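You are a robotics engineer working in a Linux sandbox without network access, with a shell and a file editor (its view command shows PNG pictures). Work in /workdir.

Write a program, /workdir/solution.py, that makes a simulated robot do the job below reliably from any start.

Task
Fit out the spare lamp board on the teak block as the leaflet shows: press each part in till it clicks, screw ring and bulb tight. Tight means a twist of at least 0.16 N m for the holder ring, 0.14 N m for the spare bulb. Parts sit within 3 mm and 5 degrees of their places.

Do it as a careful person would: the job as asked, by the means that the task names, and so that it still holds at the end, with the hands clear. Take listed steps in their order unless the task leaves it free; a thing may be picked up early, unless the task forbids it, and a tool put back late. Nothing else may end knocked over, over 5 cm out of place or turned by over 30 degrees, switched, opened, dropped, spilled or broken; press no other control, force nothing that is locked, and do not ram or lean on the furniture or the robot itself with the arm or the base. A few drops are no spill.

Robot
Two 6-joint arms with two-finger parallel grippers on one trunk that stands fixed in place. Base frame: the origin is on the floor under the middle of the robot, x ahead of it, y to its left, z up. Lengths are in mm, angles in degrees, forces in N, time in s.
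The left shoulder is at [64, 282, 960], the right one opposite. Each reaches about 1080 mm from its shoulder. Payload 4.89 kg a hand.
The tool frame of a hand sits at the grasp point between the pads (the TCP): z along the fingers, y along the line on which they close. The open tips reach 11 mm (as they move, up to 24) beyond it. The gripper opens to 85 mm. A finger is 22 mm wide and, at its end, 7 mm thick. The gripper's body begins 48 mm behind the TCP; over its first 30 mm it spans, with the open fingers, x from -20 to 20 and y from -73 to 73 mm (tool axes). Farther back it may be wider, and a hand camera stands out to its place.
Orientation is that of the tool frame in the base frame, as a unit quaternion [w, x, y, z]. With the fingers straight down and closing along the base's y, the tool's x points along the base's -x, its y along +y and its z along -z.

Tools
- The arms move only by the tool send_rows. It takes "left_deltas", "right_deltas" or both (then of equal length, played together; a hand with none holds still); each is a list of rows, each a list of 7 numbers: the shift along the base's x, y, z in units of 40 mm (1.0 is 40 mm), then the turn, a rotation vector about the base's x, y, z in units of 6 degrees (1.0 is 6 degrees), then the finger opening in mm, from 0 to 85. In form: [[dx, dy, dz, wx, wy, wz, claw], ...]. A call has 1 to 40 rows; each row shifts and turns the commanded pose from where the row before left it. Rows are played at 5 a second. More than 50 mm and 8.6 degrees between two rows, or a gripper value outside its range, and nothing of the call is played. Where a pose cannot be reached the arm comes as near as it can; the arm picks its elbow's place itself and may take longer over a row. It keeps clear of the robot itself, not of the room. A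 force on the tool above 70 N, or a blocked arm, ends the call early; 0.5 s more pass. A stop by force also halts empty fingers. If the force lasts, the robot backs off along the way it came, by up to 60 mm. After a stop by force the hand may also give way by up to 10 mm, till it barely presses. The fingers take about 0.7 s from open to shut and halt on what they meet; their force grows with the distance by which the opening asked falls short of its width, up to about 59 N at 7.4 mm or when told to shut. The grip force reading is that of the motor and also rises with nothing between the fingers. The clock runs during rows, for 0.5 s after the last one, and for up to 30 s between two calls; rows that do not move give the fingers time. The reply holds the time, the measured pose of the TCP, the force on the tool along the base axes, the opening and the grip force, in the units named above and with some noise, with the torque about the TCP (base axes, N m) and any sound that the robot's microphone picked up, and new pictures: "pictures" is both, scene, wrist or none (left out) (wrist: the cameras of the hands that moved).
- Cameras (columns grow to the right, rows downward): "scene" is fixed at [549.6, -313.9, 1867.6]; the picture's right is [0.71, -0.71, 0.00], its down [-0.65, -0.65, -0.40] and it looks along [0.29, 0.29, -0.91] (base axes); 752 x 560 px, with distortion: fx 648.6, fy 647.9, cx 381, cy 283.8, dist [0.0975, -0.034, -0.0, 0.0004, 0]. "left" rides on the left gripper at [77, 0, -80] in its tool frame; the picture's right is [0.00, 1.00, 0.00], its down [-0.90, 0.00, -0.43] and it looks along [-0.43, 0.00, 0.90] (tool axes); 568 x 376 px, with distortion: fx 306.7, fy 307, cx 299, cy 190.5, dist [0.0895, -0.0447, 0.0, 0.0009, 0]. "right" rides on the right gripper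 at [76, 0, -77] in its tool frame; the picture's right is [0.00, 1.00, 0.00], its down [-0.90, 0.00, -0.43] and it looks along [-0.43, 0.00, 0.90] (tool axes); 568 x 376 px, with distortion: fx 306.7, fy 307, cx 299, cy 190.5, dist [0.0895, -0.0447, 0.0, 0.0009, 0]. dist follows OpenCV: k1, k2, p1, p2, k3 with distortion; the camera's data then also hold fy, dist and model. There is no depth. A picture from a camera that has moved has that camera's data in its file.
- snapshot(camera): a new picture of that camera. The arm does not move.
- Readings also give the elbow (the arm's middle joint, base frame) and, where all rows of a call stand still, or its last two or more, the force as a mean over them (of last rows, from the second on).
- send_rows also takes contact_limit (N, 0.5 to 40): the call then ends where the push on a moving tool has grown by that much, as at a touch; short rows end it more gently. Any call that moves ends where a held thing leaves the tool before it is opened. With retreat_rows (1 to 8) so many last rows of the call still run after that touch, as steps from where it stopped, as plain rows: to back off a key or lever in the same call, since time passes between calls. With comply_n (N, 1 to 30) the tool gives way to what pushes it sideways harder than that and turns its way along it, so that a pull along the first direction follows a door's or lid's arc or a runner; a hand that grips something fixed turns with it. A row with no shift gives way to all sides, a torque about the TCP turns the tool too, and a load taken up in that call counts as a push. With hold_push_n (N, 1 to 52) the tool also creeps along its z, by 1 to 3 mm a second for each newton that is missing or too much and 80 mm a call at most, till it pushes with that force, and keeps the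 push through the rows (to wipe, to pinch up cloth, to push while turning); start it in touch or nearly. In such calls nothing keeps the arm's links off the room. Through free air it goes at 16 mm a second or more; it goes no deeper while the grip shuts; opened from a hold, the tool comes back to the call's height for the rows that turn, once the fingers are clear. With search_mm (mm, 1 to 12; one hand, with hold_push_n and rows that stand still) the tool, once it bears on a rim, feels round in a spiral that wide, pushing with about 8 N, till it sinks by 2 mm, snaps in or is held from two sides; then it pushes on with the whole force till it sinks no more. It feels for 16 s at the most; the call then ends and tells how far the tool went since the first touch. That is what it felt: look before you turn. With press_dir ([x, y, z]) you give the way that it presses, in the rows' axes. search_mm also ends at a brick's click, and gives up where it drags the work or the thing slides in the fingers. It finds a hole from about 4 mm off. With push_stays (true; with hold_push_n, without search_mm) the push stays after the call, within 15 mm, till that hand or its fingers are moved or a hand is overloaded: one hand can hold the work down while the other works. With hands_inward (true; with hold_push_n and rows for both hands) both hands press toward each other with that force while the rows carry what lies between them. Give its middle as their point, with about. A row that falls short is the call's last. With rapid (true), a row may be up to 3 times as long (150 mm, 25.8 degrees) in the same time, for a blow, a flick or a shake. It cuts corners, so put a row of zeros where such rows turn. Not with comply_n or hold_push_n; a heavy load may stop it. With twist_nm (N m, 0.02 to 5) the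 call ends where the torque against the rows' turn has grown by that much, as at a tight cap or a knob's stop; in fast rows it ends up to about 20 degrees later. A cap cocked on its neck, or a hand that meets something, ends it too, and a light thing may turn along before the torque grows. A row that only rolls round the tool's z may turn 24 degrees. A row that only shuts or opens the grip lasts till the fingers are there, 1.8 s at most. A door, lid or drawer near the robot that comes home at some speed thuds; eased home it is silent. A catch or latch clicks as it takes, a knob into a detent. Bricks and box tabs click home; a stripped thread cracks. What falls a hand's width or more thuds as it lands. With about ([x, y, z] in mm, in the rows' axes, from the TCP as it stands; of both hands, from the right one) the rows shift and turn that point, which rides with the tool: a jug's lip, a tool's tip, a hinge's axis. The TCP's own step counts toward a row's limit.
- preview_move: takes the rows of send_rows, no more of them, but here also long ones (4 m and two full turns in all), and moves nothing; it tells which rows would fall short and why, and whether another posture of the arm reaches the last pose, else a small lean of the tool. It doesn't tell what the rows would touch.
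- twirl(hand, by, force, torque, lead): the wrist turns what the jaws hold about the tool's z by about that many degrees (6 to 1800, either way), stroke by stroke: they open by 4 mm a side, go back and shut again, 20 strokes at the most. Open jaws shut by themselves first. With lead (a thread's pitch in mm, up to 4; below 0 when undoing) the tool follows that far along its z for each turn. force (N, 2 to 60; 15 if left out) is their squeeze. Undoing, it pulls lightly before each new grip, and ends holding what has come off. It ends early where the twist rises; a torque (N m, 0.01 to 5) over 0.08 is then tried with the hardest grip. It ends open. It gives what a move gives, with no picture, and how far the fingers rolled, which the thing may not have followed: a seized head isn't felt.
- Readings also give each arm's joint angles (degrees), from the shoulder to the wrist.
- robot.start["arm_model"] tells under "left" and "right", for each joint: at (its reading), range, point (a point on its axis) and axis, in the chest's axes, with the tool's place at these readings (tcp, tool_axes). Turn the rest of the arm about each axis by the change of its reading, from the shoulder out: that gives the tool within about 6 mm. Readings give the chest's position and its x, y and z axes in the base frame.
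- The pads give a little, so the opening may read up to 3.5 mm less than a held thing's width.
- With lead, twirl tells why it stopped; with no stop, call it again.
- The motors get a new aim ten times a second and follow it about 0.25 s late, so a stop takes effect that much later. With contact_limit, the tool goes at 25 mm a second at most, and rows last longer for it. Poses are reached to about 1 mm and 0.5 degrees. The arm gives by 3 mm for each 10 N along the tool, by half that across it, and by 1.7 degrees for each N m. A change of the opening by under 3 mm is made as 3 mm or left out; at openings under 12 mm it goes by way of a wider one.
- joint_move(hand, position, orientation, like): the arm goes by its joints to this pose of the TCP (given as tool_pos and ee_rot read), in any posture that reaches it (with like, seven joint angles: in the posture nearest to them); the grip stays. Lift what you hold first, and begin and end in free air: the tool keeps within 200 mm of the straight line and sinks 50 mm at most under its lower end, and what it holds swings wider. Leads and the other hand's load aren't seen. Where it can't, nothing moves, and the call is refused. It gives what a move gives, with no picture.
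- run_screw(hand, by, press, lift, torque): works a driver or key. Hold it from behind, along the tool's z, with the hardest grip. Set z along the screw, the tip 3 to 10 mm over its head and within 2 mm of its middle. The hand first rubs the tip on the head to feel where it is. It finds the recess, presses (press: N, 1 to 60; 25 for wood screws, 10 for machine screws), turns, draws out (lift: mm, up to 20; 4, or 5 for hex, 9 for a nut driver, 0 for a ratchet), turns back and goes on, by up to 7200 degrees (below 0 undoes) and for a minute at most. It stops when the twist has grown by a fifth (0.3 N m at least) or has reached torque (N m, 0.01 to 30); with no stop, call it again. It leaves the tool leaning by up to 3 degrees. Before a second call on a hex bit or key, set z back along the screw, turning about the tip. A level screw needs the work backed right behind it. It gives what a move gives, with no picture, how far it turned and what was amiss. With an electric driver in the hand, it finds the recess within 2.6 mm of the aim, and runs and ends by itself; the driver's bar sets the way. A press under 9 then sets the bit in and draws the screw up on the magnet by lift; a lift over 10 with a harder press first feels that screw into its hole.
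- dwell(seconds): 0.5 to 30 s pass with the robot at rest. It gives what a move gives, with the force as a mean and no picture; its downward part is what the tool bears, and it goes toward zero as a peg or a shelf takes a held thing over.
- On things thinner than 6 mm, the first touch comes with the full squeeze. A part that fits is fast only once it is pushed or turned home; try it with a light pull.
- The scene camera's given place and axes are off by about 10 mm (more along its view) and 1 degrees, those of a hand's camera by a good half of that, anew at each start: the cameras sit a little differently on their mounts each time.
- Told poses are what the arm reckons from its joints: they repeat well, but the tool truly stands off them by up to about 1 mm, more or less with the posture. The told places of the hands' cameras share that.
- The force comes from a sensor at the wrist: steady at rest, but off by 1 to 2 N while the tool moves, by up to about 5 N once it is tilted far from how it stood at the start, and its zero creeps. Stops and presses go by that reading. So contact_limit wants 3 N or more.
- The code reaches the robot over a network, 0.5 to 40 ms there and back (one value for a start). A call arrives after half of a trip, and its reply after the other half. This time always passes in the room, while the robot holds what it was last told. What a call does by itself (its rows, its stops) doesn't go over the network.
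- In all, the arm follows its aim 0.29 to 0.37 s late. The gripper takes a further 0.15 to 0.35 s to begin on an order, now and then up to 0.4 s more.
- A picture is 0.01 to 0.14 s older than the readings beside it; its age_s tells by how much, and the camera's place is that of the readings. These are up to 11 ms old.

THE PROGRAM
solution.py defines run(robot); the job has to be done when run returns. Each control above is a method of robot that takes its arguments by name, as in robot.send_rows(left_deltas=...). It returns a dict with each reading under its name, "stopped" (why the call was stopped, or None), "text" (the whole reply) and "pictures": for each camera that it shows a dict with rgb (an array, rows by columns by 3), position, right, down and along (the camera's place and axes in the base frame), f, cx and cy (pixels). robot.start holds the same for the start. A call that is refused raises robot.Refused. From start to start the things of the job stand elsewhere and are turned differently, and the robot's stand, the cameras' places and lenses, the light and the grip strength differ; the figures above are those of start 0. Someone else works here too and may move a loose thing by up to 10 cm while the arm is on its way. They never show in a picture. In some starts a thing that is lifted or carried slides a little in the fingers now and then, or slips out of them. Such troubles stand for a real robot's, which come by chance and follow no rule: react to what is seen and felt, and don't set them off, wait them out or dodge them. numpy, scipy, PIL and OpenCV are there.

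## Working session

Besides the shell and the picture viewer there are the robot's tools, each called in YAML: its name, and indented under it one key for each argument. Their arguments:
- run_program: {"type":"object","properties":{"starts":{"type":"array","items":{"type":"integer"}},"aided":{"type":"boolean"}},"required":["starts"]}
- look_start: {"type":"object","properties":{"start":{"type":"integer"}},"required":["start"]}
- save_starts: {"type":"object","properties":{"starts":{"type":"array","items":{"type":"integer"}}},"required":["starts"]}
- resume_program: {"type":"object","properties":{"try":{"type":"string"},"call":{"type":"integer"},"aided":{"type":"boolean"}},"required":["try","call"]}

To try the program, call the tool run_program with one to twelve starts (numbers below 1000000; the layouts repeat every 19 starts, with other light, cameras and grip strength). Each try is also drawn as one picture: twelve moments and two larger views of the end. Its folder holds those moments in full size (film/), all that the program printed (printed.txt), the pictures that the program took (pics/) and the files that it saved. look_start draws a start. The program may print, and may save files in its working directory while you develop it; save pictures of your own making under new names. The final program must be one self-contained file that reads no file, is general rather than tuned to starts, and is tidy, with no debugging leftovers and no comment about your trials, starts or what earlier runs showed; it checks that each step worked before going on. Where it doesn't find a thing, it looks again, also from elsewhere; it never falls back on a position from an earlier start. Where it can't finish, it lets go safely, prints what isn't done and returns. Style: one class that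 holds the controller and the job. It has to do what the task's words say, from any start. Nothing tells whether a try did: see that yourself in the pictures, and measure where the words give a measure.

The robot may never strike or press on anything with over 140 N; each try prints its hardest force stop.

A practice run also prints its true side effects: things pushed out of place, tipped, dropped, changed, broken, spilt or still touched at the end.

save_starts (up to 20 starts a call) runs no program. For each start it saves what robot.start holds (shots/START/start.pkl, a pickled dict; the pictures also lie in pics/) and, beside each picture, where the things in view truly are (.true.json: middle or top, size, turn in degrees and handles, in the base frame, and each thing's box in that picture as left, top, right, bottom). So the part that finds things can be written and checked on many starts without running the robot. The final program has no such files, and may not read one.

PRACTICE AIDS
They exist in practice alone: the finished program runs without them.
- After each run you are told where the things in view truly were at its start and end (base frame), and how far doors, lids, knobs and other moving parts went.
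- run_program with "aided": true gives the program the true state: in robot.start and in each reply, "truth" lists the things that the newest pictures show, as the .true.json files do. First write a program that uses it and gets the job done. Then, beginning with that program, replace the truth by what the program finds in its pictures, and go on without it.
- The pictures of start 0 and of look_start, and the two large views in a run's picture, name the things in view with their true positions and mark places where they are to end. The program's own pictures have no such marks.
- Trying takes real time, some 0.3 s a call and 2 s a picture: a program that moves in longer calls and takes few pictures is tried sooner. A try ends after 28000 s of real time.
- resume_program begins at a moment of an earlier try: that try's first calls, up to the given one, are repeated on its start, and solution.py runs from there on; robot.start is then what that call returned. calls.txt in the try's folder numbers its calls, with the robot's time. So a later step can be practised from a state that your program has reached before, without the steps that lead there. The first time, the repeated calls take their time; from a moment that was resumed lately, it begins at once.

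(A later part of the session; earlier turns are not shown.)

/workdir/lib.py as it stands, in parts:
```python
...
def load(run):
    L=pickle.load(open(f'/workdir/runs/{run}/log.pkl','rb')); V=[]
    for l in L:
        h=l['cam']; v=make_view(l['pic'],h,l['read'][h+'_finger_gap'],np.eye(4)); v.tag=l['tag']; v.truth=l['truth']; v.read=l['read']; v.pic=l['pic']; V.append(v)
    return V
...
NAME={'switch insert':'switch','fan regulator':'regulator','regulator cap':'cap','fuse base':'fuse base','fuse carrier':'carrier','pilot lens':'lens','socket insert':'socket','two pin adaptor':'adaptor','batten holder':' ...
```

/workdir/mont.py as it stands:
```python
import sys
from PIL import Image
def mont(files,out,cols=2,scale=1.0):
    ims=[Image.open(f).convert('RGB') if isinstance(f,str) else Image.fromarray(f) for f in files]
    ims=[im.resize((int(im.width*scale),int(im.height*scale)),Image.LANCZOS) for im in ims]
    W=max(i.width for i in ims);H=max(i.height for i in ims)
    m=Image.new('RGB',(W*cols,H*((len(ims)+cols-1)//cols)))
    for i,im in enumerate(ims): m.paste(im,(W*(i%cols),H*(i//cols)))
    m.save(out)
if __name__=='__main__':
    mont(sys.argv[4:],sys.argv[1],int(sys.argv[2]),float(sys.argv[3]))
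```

View /workdir/start0/pics/000_scene.png

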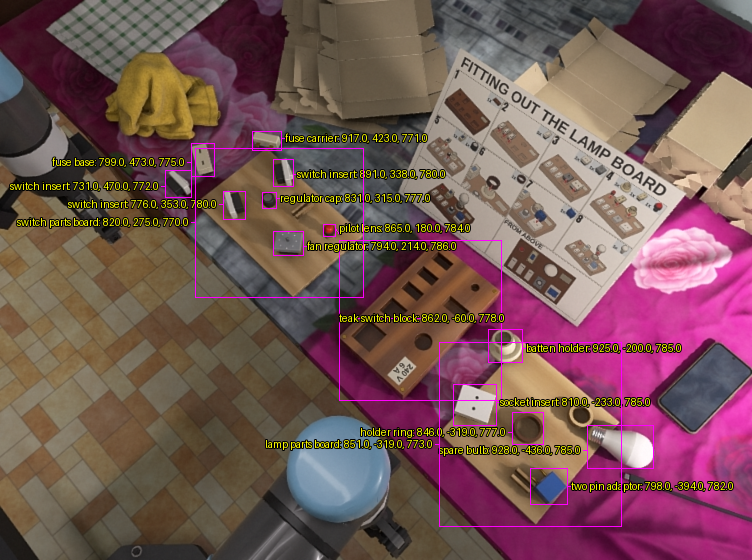

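```bash
cd /workdir; cat xp.py; cat solution.py; cat t_init.py | head -30; python -c "
import pickle
d=pickle.load(open('init.pkl','rb')); print(type(d)); 
k=list(d)[:1] if isinstance(d,dict) else 0
print(k, d[k[0]] if k else d[0])
" | cut -c1-1500; ls shots shots/0; python -c "
import json,glob
t=json.load(open(glob.glob('/workdir/shots/0/pics/*scene*.true.json')[0])); print(json.dumps(t)[:2500])"
```

```text
from lib import *
from base import B,DOWN,ik
HOLE={'switch':(-103,-39,16),'regulator':(27,-39,16),'socket':(90,-39,16),'lens':(-103,38,14),'fuse base':(-50,38,16),'holder':(35,38,12)}
class E(B):
    def truth(s,cam='scene'):
        o=s.r.snapshot(camera=cam); s.T={NAME.get(t['name'],t['name']):t for t in o['truth']}; s.all=o['truth']; return s.T
    def tell(s,n):
        t=s.truth().get(n); print('   truth',n,t and (t['centre'],t['yaw'],t['tilt']),'block',s.T['block']['centre'],s.T['block']['yaw'])
    def st(s,h,tag=''):
        l=s.last; print(tag,'t%.0f'%l['time_s'],np.array(l[h+'_tool_pos']),'F',l[h+'_wrist_force'],'M',l[h+'_wrist_torque'],'gap',l[h+'_finger_gap'],l[h+'_gripper_force'],l['stopped'],s.extra())
    def extra(s):
        return [l for l in s.last['text'].split('\n') if l and not l.startswith(('left_','right_','chest','time_s','truth')) and 'joints allow' not in l]
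    def send(s,h,rows,**k):
        s.last=s.r.send_rows(**{h+'_deltas':[[float(x) for x in r] for r in rows]},**k); return s.last
    def grip(s,h,g,n=2):
        s.gap[h]=g; return s.send(h,[[0]*6+[g]]*n)
    def best(s,h,p,R,n=2):
        c=[R@turn(360/n*k*Z) for k in range(n)]
        return min(c,key=lambda R:abs(ik(h,p,R)[1]))
    def up(s,h,dz,**k):
        p,R=s.pose(h); return s.move(h,p+dz*Z,R,**k)
    def st(s,h,tag=''):
        l=s.last; ex=[e for e in s.extra() if not e.startswith('stopped')]
        print(tag,'t%.0f'%l['time_s'],l[h+'_tool_pos'],'F',l[h+'_wrist_force'],'Mz',l[h+'_wrist_torque'][2],'g',l[h+'_finger_gap'],(l['stopped'] or '')[:90],ex or '')
    def blk(s):
        T=s.truth(); return pose(np.array(T['block']['centre'])+18*Z,turn(T['block']['yaw']*Z))
    def pick(b,h,n,w,tip,yaw=None,g=0):
        t=b.truth()[n]; c=np.array(t['centre']); foot=t['foot_top_z'][0]
        p=np.r_[c[:2],foot+tip+tip_reach(w)]
        R=turn((t['yaw']+90 if yaw is None else yaw)*Z)@DOWN; R=b.best(h,p,R)
        b.move(h,p+90*Z,R,gap=min(w+20,85)); b.move(h,p,R,step=20)
        b.grip(h,g); b.st(h,'gripped '+n); b.up(h,100)
        return tip+tip_reach(w)
    def put(b,h,n,off,xy,z0,dx=(0,0),yaw=90):
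        blk=b.blk()
        p=carry(blk,np.r_[xy,z0+off+3.])+np.r_[dx,0]; R=b.best(h,p,blk[:3,:3]@turn(yaw*Z)@DOWN)
        b.move(h,p+70*Z,R); b.move(h,p,R,step=20,still=2); b.move(h,p,R,still=2); b.st(h,'above '+n)
    def steps(b,h,n,d,fmax):
        out=[]
        for i in range(n):
            b.send(h,[[0,0,-d/40,0,0,0,b.gap[h]]]+[[0]*6+[b.gap[h]]]*1); f=b.last[h+'_wrist_force'][2]
            out.append(f"{b.last[h+'_tool_pos'][2]}:{f}"+''.join(e for e in b.extra() if 'heard' in e))
            if f>fmax or b.last['stopped']: break
        print('  steps',' '.join(out))
import sys; sys.path.insert(0,'/workdir')
from xp import *
def run(robot):
    b=E(robot); T=b.truth(); h='right'
    def yaws():
        T=b.truth(); return f"r{T['ring']['yaw']:.0f}/{T['ring']['centre'][2]:.0f} h{T['holder']['yaw']:.0f} j{b.last[h+'_joint angles'][-1]}"
    b.last=robot.twirl(hand=h,by=600,force=20,lead=2); b.st(h,'twirl'); print(yaws())
    b.send(h,[[0,0,0,0,0,4,b.last[h+'_finger_gap']]]*7); b.grip(h,0); out=[]
    for i in range(28):
        b.send(h,[[0,0,0,0,0,-1,0]]); out.append(f"{b.last[h+'_wrist_torque'][2]}"+''.join(b.extra()))
        if i%4==3: out.append(yaws())
    print(' '.join(out))
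    for tq in (.1,.15,.2,.3,.5):
        b.send(h,[[0,0,0,0,0,.03,0],[0]*7]); m0=b.last[h+'_wrist_torque'][2]
        b.send(h,[[0,0,0,0,0,-1/6,0]]*15,twist_nm=tq); print(tq,m0,b.last[h+'_wrist_torque'][2],(b.last['stopped'] or '')[:60],yaws())
    b.grip(h,66)
    for tq in (.2,.3,.5):
        b.last=robot.twirl(hand=h,by=60,force=20,torque=tq,lead=2); b.st(h,'twirl %s'%tq); print(yaws())
    b.grip(h,0); out=[]
    for i in range(12):
        b.send(h,[[0,0,0,0,0,1,0]]); out.append(f"{b.last[h+'_wrist_torque'][2]}"+''.join(b.extra()))
        if i%4==3: out.append(yaws())
    print(' '.join(out))
from models import *
S={n:build(n,p) for n,p in P.items()}
D={}
for run in RUNS:
    V=loadc(run); groups={}
    for v in V:
        if v.tag in S:
            c=[t for t in v.truth if t['name']==v.tag]
            if not c: continue
            t=min(c,key=lambda t:norm(pixels_of(v,np.array(t['centre']))-[299,190]))
            if norm(pixels_of(v,np.array(t['centre']))-[299,190])>50: continue
            groups.setdefault((v.tag,tuple(t['centre'])),(t,[]))[1].append(v)
    for h in HANDS:
        t=[t for v in V for t in v.truth if t['name']=='teak switch block'][0]
        groups['teak switch block',h]=(t,[v for v in V if v.hand==h and v.tag in('survey','block') and norm(pixels_of(v,np.array(t['centre']))-[299,150])<220])
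    for (n,c),(t,vs) in groups.items():
        G=guesses(t)
        if len(G)>40 and n in('switch insert','fuse carrier','two pin adaptor','fuse base') and t['tilt']==90: G=[g for g in G if abs(g[2,:2]).max()>.99]
        if len(G)>12:
            G=sorted(G,key=lambda g:-refine(S[n],g,vs[:2],(3,))[1])[:12]
        r=[refine(S[n],g,vs[:3],(5,4,3,2,1.5,1)) for g in G]
        T,f=max(r,key=lambda x:x[1]); T,f=refine(S[n],T,vs,(3,2,1.5,1,1,1))
        D.setdefault(n,[]).append(dict(run=run,T=T,f=f,views=[V.index(v) if 0 else [i for i,w in enumerate(V) if w is v][0] for v in vs],t=t))
pickle.dump(D,open('init.pkl','wb'))
for n,l in D.items():
    print(n,' '.join(f"{d['f']:.2f}/{norm(d['T'][:3,3]-d['t']['centre']):.1f}/{angle_between(d['T'][:3,2],Z)-d['t']['tilt']:.0f}" for d in l), np.median([d['T'][:3,3]-d['t']['centre'] for d in l],0))
<class 'dict'>
['switch insert'] [{'run': '003_start10', 'T': array([[-5.55103476e-03,  9.99976355e-01,  4.05898234e-03,
         7.23968828e+02],
       [-9.99752055e-01, -5.63722966e-03,  2.15418438e-02,
         2.58493357e+02],
       [ 2.15642159e-02, -3.93839641e-03,  9.99759708e-01,
         7.81570958e+02],
       [ 0.00000000e+00,  0.00000000e+00,  0.00000000e+00,
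         1.00000000e+00]]), 'f': np.float64(0.4321645900351404), 'views': [10, 11, 12, 13, 14, 15], 't': {'name': 'switch insert', 'centre': [725.0, 260.0, 784.0], 'size': [24.0, 50.0, 32.0], 'yaw': -90.0, 'tilt': 0, 'foot_top_z': [768.0, 800.0]}}, {'run': '004_start0', 'T': array([[ 9.92207044e-02,  4.17224576e-01, -9.03370857e-01,
         7.76523473e+02],
       [-7.25433751e-02,  9.08467884e-01,  4.11610935e-01,
         3.53393120e+02],
       [ 9.92417609e-01,  2.46932440e-02,  1.20405702e-01,
         7.79954210e+02],
       [ 0.00000000e+00,  0.00000000e+00,  0.00000000e+00,
         1.00000000e+00]]), 'f': np.float64(0.3784761605167249), 'views': [14, 15], 't': {'name': 'switch insert', 'centre': [776.0, 353.0, 780.0], 'size': [24.0, 50.0, 32.0], 'yaw': -26.0, 'tilt': 90, 'foot_top_z': [768.0, 792.0]}}, {'run': '004_start0', 'T': array([[ 2.76165642e-02, -5.51870106e-01,  8.33472682e-01,
         8.90352570e+02],
       [ 2.49023782e-02, -8.33152111e-01, -5.52482969e-01,
         3.37835420e+02],
       [ 9.99308359e-01,  3.60131333e-02, -9.26592067e-03,
         7.79980950e+02],
       [ 0.00000000e+00,  0.00000000e+00,  0.00000000e+00,
         1.00000000e+00]]), 'f': np.float64(0.36535098646111075), 'views': [16, 17], 't': {'name': 'switch insert', 'centre': [891.0, 338.0, 780.0], 'size': [24.0, 50.0, 32.0], 'yaw': 150.0, 'tilt': 90, 'foot_top_z': [768.0, 792.0]}}, {'run': '004_start1', 'T': array([[-4.58329269e-02, -7.59862548e-01, -6.48466075e-01,
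         6.93174553e+02],
       [ 5.64926252e-02, -6.50080984e-01,  7.57762032e-01,
         3.53573099e+02],
       [-9.97350453e-01, -1.90309913e-03,  7.27217444e-02,
         7.79611705e+02],
       [ 0.00000000e+00,  0.00000000e+00,  0.00000000e+00,
         1.00000000e+00]]), 'f': np.float64(0.4366174163116978), 'views': [12, 13], 't': {'name': 'switch insert', 'centre': [692.0, 354.0, 780.0], 'size': [24.0, 50.0, 32.0], 'yaw': -49.0, 'tilt': 90, 'foot_top_z': [768.0, 792.0]}}, {'run': '004_start1', 'T': array([[-1.60558588e-02, -9.84959059e-01,  1.72040291e-01,
         7.03842496e+02],
       [ 1.13176164e-01, -1.72746942e-01, -9.78442461e-01,
         2.96789539e+02],
       [ 9.93445200e-01,  3.76112620e-03,  1.14247489e-01,
         7.79493715e+02],
       [ 0.00000000e+00,  0.00000000e+00,  0.00000000e+00,
         1.00000000e+00]]), 'f': np.float64(0.394262212343474), 'views': [16, 17], 't': {'name': 'switch insert', 'centre': [704.0, 296.0, 780.0], 'size': [24.0, 50.0, 32.0], 'yaw': 101.0, 'tilt': 90, 'foot_top_z': [768.0, 792.0]}}, {'run': '004_start11', 'T': array([[ 4.44584552e-02, -7.07964753e-01,  7.04847043e-01,
         6.37297986e+02],
       [-2.15106265e-02, -7.06059478e-01, -7.07825760e-01,
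         3.89634108e+02],
       [ 9.98779625e-01,  1.63071383e-02, -4.66190790e-02,
         7.79604454e+02],
       [ 0.00000000e+00,  0.00000000e+00,  0.00000000e+00,
         1.00000000e+00]]), 'f': np.float64(0.39403619034074894), 'views': [14, 15], 't': {'name': 'switch insert', 'centre': [636.0, 389.0, 780.0], 'size': [24.0, 50.0, 32.0], 'yaw': 135.0, 'tilt': 90, 'foot_top_z': [768.0, 792.0]}}, {'run': '004_start11', 'T': array([[-6.96490505e-03,  9.98023332e-01, -6.24573372e-02,
         6.49787371e+02],
       [-9.10714035e-02, -6.28323640e-02, -9.93860198e-01,
         3.06234956e+02],
       [-9.95820009e-01, -1.23406455e-03,  9.13290070e-02,
         7.79743951e+02],
       [ 0.00000000e+00,  0.00000000e+00,  0.00000000e+00,
         1.00000000e+00]]), 'f': np.float64(0.3954663754549556), 'views': [18, 19], 't': {'name': 'switch insert', 'centre': [648.0, 305.0, 780.0], 'size': [24.0, 50.0, 32.0], 'yaw': 86.0, 'tilt': 90, 'foot_top_z': [768.0, 792.0]}}, {'run': '004_start12', 'T': array([[ 2.05118295e-01,  2.55555811e-01, -9.44784479e-01,
         7.66708496e+02],
       [ 1.78247025e-01,  9.39412303e-01,  2.92801168e-01,
         3.55240618e+02],
       [ 9.62369203e-01, -2.28463899e-01,  1.47138587e-01,
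         7.76832963e+02],
       [ 0.00000000e+00,  0.00000000e+00,  0.00000000e+00,
         1.00000000e+00]]), 'f': np.float64(0.3921867271034934), 'views': [12, 13], 't': {'name': 'switch insert', 'centre': [767.0, 355.0, 778.0], 'size': [24.0, 50.0, 32.0], 'yaw': 74.0, 'tilt': 90, 'foot_top_z': [760.0, 795.0]}}, {'run': '004_start12', 'T': array([[-6.46659678e-02,  8.05839985e-01,  5.88591736e-01,
         8.07049718e+02],
       [-8.85386451e-02, -5.92133277e-01,  8.00961354e-01,
         2.11279296e+02],
       [ 9.93971439e-01, -3.18173647e-04,  1.09638852e-01,
         7.79178644e+02],
       [ 0.00000000e+00,  0.00000000e+00,  0.00000000e+00,
         1.00000000e+00]]), 'f': np.float64(0.4104535619994411), 'views': [18, 19], 't': {'name': 'switch insert', 'centre': [808.0, 212.0, 780.0], 'size': [24.0, 50.0, 32.0], 'yaw': -126.0, 'tilt': 90, 'foot_top_z': [768.0, 792.0]}}, {'run': '004_start12', 'T': array([[ 3.50728979e-02,  1.36713940e-01,  9.89989490e-01,
         7.55531647e+02],
       [ 2.88764512e-02, -9.90323981e-01,  1.35737110e-01,
         1.85563789e+02],
       [ 9.98967488e-01,  2.38266894e-02, -3.86813453e-02,
         7.79016029e+02],
       [ 0.00000000e+00,  0.00000000e+00,  0.00000000e+00,
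         1.00000000e+00]]), 'f': np.float64(0.3556200729550527), 'views': [20, 21], 't': {'name': 'switch insert', 'centre': [757.0, 185.0, 780.0], 'size': [24.0, 50.0, 32.0], 'yaw': -171.0, 'tilt': 90, 'foot_top_z': [768.0, 792.0]}}, {'run': '004_start15', 'T': array([[-6.90175486e-02,  1.11566579e-01,  9.91357391e-01,
         7.73854740e+02],
       [-4.12812972e-02, -9.93195231e-01,  1.08899435e-01,
         3.43739022e+02],
       [ 9.96760971e-01, -3.34085470e-02,  7.31535133e-02,
         7.80147453e+02],
       [ 0.00000000e+00,  0.00000000e+00,  0.00000000e+00,
         1.00000000e+00]]), 'f': np.float64(0.41166584493185243), 'views': [16, 17], 't': {'name': 'switch insert', 'centre': [774.0, 344.0, 780.0], 'size': [24.0, 50.0, 32.0], 'yaw': -174.0, 'tilt': 90, 'foot_top_z': [768.0, 792.0]}}, {'run': '004_start2', 'T': array([[-6.36561376e-02,  6.42624484e-01, -7.63532363e-01,
         6.76168544e+02],
       [-6.20412027e-02, -7.66152412e-01, -6.39657229e-01,
         3.91424632e+02],
       [-9.96041558e-01,  6.65235747e-03,  8.86394992e-02,
         7.79562390e+02],
       [ 0.00000000e+00,  0.00000000e+00,  0.00000000e+00,
         1.00000000e+00]]), 'f': np.float64(0.4533105158359652), 'views': [14, 15], 't': {'name': 'switch insert', 'centre': [675.0, 391.0, 780.0], 'size': [24.0, 50.0, 32.0], 'yaw': 40.0, 'tilt': 90, 'foot_top_z': [768.0, 792.0]}}, {'run': '004_start2', 'T': array([[-1.23877472e-01,  7.39433745e-01,  6.61734168e-01,
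         7.94867981e+02],
       [-1.29160309e-01, -6.73212767e-01,  7.28081166e-01,
         3.27476957e+02],
       [ 9.83855674e-01,  4.72306484e-03,  1.78901387e-01,
         7.78607036e+02],
       [ 0.00000000e+00,  0.00000000e+00,  0.00000000e+00,
         1.00000000e+00]]), 'f': np.float64(0.40428235579158317), 'views': [18, 19], 't': {'name': 'switch insert', 'centre': [795.0, 328.0, 780.0], 'size': [24.0, 50.0, 32.0], 'yaw': -130.0, 'tilt': 90, 'foot_top_z': [768.0, 792.0]}}, {'run': '004_start2', 'T': array([[-7.28086809e-02, -8.80877489e-01,  4.67711178e-01,
         6.51994149e+02],
       [ 1.43740321e-01, -4.73327823e-01, -8.69079681e-01,
         3.11851591e+02],
       [ 9.86933441e-01,  3.95240966e-03,  1.61079987e-01,
         7.79496752e+02],
       [ 0.00000000e+00,  0.00000000e+00,  0.00000000e+00,
         1.00000000e+00]]), 'f': np.float64(0.4006381251578117), 'views': [20, 21], 't': {'name': 'switch insert', 'centre': [651.0, 312.0, 780.0], 'size': [24.0, 50.0, 32.0], 'yaw': 119.0, 'tilt': 90, 'foot_top_z': [768.0, 792.0]}}, {'run': '004_start7', 'T': array([[-3.06538340e-03,  8.72983759e-01,  4.87739643e-01,
         6.87871906e+02],
       [-1.62982696e-02, -4.87720765e-01,  8.72847536e-01,
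         3.57639206e+02],
       [ 9.99862475e-01, -5.27369985e-03,  1.57231758e-02,
         7.78892814e+02],
       [ 0.00000000e+00,  0.00000000e+00,  0.00000000e+00,
         1.00000000e+00]]), 'f': np.float64(0.3914505115691468), 'views': [16, 17], 't': {'name': 'switch insert', 'centre': [689.0, 358.0, 780.0], 'size': [24.0, 50.0, 32.0], 'yaw': -132.0, 'tilt': 90, 'foot_top_z': [768.0, 792.0]}}, {'run': '004_start8', 'T': array([[ 2.27802902e-01,  6.98014769e-01,  6.78882332e-01,
         8.74535027e+02],
       [ 1.16791572e-01,  6.72592984e-01, -7.30738261e-01,
         3.77491697e+02],
       [-9.66677592e-01,  2.45752031e-01,  7.16963917e-02,
         7.75382231e+02],
       [ 0.00000000e+00,  0.00000000e+00,  0.00000000e+00,
         1.00000000e+00]]), 'f': np.float64(0.19347747233177717), 'views': [16, 17], 't': {'name': 'switch insert', 'centre': [876.0, 379.0, 777.0], 'size': [24.0, 50.0, 32.0], 'yaw': 46.0, 'tilt': 82, 'foot_top_z': [758.0, 797.0]}}, {'run': '004_start8', 'T': array([[-6.49500452e-02,  8.29861948e-01,  5.54175640e-01,
         8.06034910e+02],
       [-1.01471337e-01, -5.57962054e-01,  8.23639432e-01,
         2.86873240e+02],
       [ 9.92716001e-01, -2.73752480e-03,  1.20446862e-01,
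         7.78954086e+02],
       [ 0.00000000e+00,  0.00000000e+00,  0.00000000e+00,
         1.00000000e+00]]), 'f': np.float64(0.3982315910530814), 'views': [18, 19], 't': {'name': 'switch insert', 'centre': [806.0, 287.0, 780.0], 'size': [24.0, 50.0, 32.0], 'yaw': -124.0, 'tilt': 90, 'foot_top_z': [768.0, 792.0]}}, {'run': '004_start8', 'T': array([[-2.67790833e-02,  4.51605398e-02,  9.98620752e-01,
         7.25087264e+02],
       [ 4.14093935e-02, -9.98071419e-01,  4.62461346e-02,
         2.72425825e+02],
       [ 9.98783331e-01,  4.25907088e-02,  2.48573671e-02,
         7.79283057e+02],
       [ 0.00000000e+00,  0.00000000e+00,  0.00000000e+00,
         1.00000000e+00]]), 'f': np.float64(0.3856709077511922), 'views': [20, 21], 't': {'name': 'switch insert', 'centre': [725.0, 272.0, 780.0], 'size': [24.0, 50.0, 32.0], 'yaw': -177.0, 'tilt': 90, 'foot_top_z': [768.0, 792.0]}}]
shots:
0
1
10
11
12
13
14
15
16
17
18
2
3
4
5
6
7
8
9

shots/0:
pics
start.pkl
{"time_s": 0.0, "things": [{"name": "teak switch block", "centre": [862.0, -60.0, 778.0], "size": [256.0, 150.0, 36.0], "yaw": -178.0, "tilt": 0, "foot_top_z": [760.0, 796.0], "box": [339, 240, 501, 400]}, {"name": "switch insert", "centre": [891.0, 338.0, 780.0], "size": [24.0, 50.0, 32.0], "yaw": 150.0, "tilt": 90, "foot_top_z": [768.0, 792.0], "box": [273, 159, 293, 186]}, {"name": "switch insert", "centre": [776.0, 353.0, 780.0], "size": [24.0, 50.0, 32.0], "yaw": -26.0, "tilt": 90, "foot_top_z": [768.0, 792.0], "box": [223, 191, 245, 219]}, {"name": "switch insert", "centre": [731.0, 470.0, 772.0], "size": [24.0, 50.0, 32.0], "yaw": 178.0, "tilt": 90, "foot_top_z": [760.0, 784.0], "box": [165, 170, 191, 197]}, {"name": "fan regulator", "centre": [794.0, 214.0, 786.0], "size": [38.0, 50.0, 37.0], "yaw": 41.0, "tilt":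 0, "foot_top_z": [768.0, 805.0], "box": [273, 231, 303, 255]}, {"name": "regulator cap", "centre": [831.0, 315.0, 777.0], "size": [25.0, 25.0, 18.0], "yaw": -140.0, "tilt": 0, "foot_top_z": [768.0, 786.0], "box": [262, 192, 276, 208]}, {"name": "fuse base", "centre": [799.0, 473.0, 775.0], "size": [28.0, 58.0, 31.0], "yaw": -27.0, "tilt": 0, "foot_top_z": [760.0, 791.0], "box": [191, 143, 214, 176]}, {"name": "fuse carrier", "centre": [917.0, 423.0, 771.0], "size": [22.0, 52.0, 29.0], "yaw": -149.0, "tilt": 90, "foot_top_z": [760.0, 782.0], "box": [252, 131, 281, 150]}, {"name": "pilot lens", "centre": [865.0, 180.0, 784.0], "size": [22.0, 22.0, 32.0], "yaw": -90.0, "tilt": 0, "foot_top_z": [768.0, 800.0], "box": [323, 224, 335, 236]}, {"name": "socket insert", "centre": [810.0, -233.0, 785.0], "size": [48.0, 56.0, 34.0], "yaw": -155.0, "tilt": 0, "foot_top_z": [768.0, 802.0], "box": [453, 384, 496, 425]}, {"name": "two pin adaptor", "centre": [798.0, -394.0, 782.0], "size": [38.0, 28.0, 45.0], "yaw": -5.0, "tilt": 90, "foot_top_z": [768.0, 796.0], "box": [530, 468, 567, 504]}, {"name": "batten holder", "centre": [925.0, -200.0, 785.0], "size": [56.0, 56.0, 44.0], "yaw": 105.0, "tilt": 20, "foot_top_z": [753.0, 817.0], "box": [488, 329, 522, 362]}, {"name": "holder ring", "centre": [846.0, -319.0, 777.0], "size": [47.0, 47.0, 18.0], "yaw": -89.0, "tilt": 0, "foot_top_z": [768.0, 786.0], "box": [512, 412, 543, 444]}, {"name": "spare bulb", "centre": [928.0, -436.0, 785.0], "size": [54.0, 54.0, 100.0], "yaw": -161.0, "tilt": 85, "foot_top_z": [749.0, 821.0], "box": [587, 425, 653, 468]}, {"name": "switch parts board", "centre": [820.0, 275.0
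```

```bash
cd /workdir; python - <<'E'
import json,glob
from lib import NAME
for s in range(19):
    th={}
    for f in glob.glob(f'shots/{s}/pics/*.true.json'):
        for t in json.load(open(f))['things']:
            th[(t['name'],tuple(t['centre']))]=t
    o=[]
    for t in sorted(th.values(),key=lambda t:t['name']):
        n=NAME.get(t['name'])
        if not n or 'board' in n: continue
        if n=='block': o.insert(0,f"B({t['centre'][0]:.0f},{t['centre'][1]:.0f},{t['yaw']:.0f})")
        elif t['tilt']!=0: o.append(f"{n[:4]}{t['tilt']}")
    print(s,' '.join(o))
E
```

```text
0 B(862,-60,-178) hold20 carr90 bulb85 swit90 swit90 swit90 adap90
1 B(804,-90,86) regu25 carr180 ring16 lens93 swit90 swit90 swit90 adap90
2 B(749,3,35) carr90 lens93 cap22 bulb94 swit90 swit90 swit90 adap90
3 B(821,-132,-95) lens73 sock21 swit90 swit90 swit90 adap90
4 B(849,6,-100) lens66 swit81 swit90 swit90 adap95
5 B(712,21,-43) carr90 lens93 swit90 swit90 swit90 adap90
6 B(710,-102,153) regu17 fuse90 carr90 ring14 lens93 bulb77 swit90 swit90 swit92 adap90
7 B(824,23,6) regu13 carr74 lens93 bulb71 swit90 swit90 swit90 adap90
8 B(801,-64,0) hold39 carr90 lens93 swit82 swit90 swit90 adap115
9 B(694,-19,-160) carr90 ring16 lens93 sock1 bulb77 swit90 swit90 swit90 adap103
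10 B(782,-19,103) hold39 carr44 lens93 sock17 bulb77 swit90 swit90 adap116
11 B(692,21,-17) carr90 lens67 sock15 bulb92 swit90 swit90 swit90 adap90
12 B(794,-111,18) hold24 carr58 lens93 sock18 bulb71 swit90 swit90 swit90 adap90
13 B(793,-18,-17) carr90 lens93 bulb77 swit90 swit90 swit90 adap62
14 B(753,-126,0) carr90 lens93 sock19 bulb77 swit90 swit90 adap90
15 B(828,63,98) regu17 fuse78 carr90 lens93 bulb91 swit98 swit90 swit90 adap95
16 B(787,-83,-90) lens93 bulb71 swit90 swit90 swit90 adap102
17 B(702,-32,76) carr95 lens93 bulb85 swit90 swit90 swit90 adap90
18 B(858,-34,-97) carr85 lens93 swit90 swit90 swit90 adap90
```

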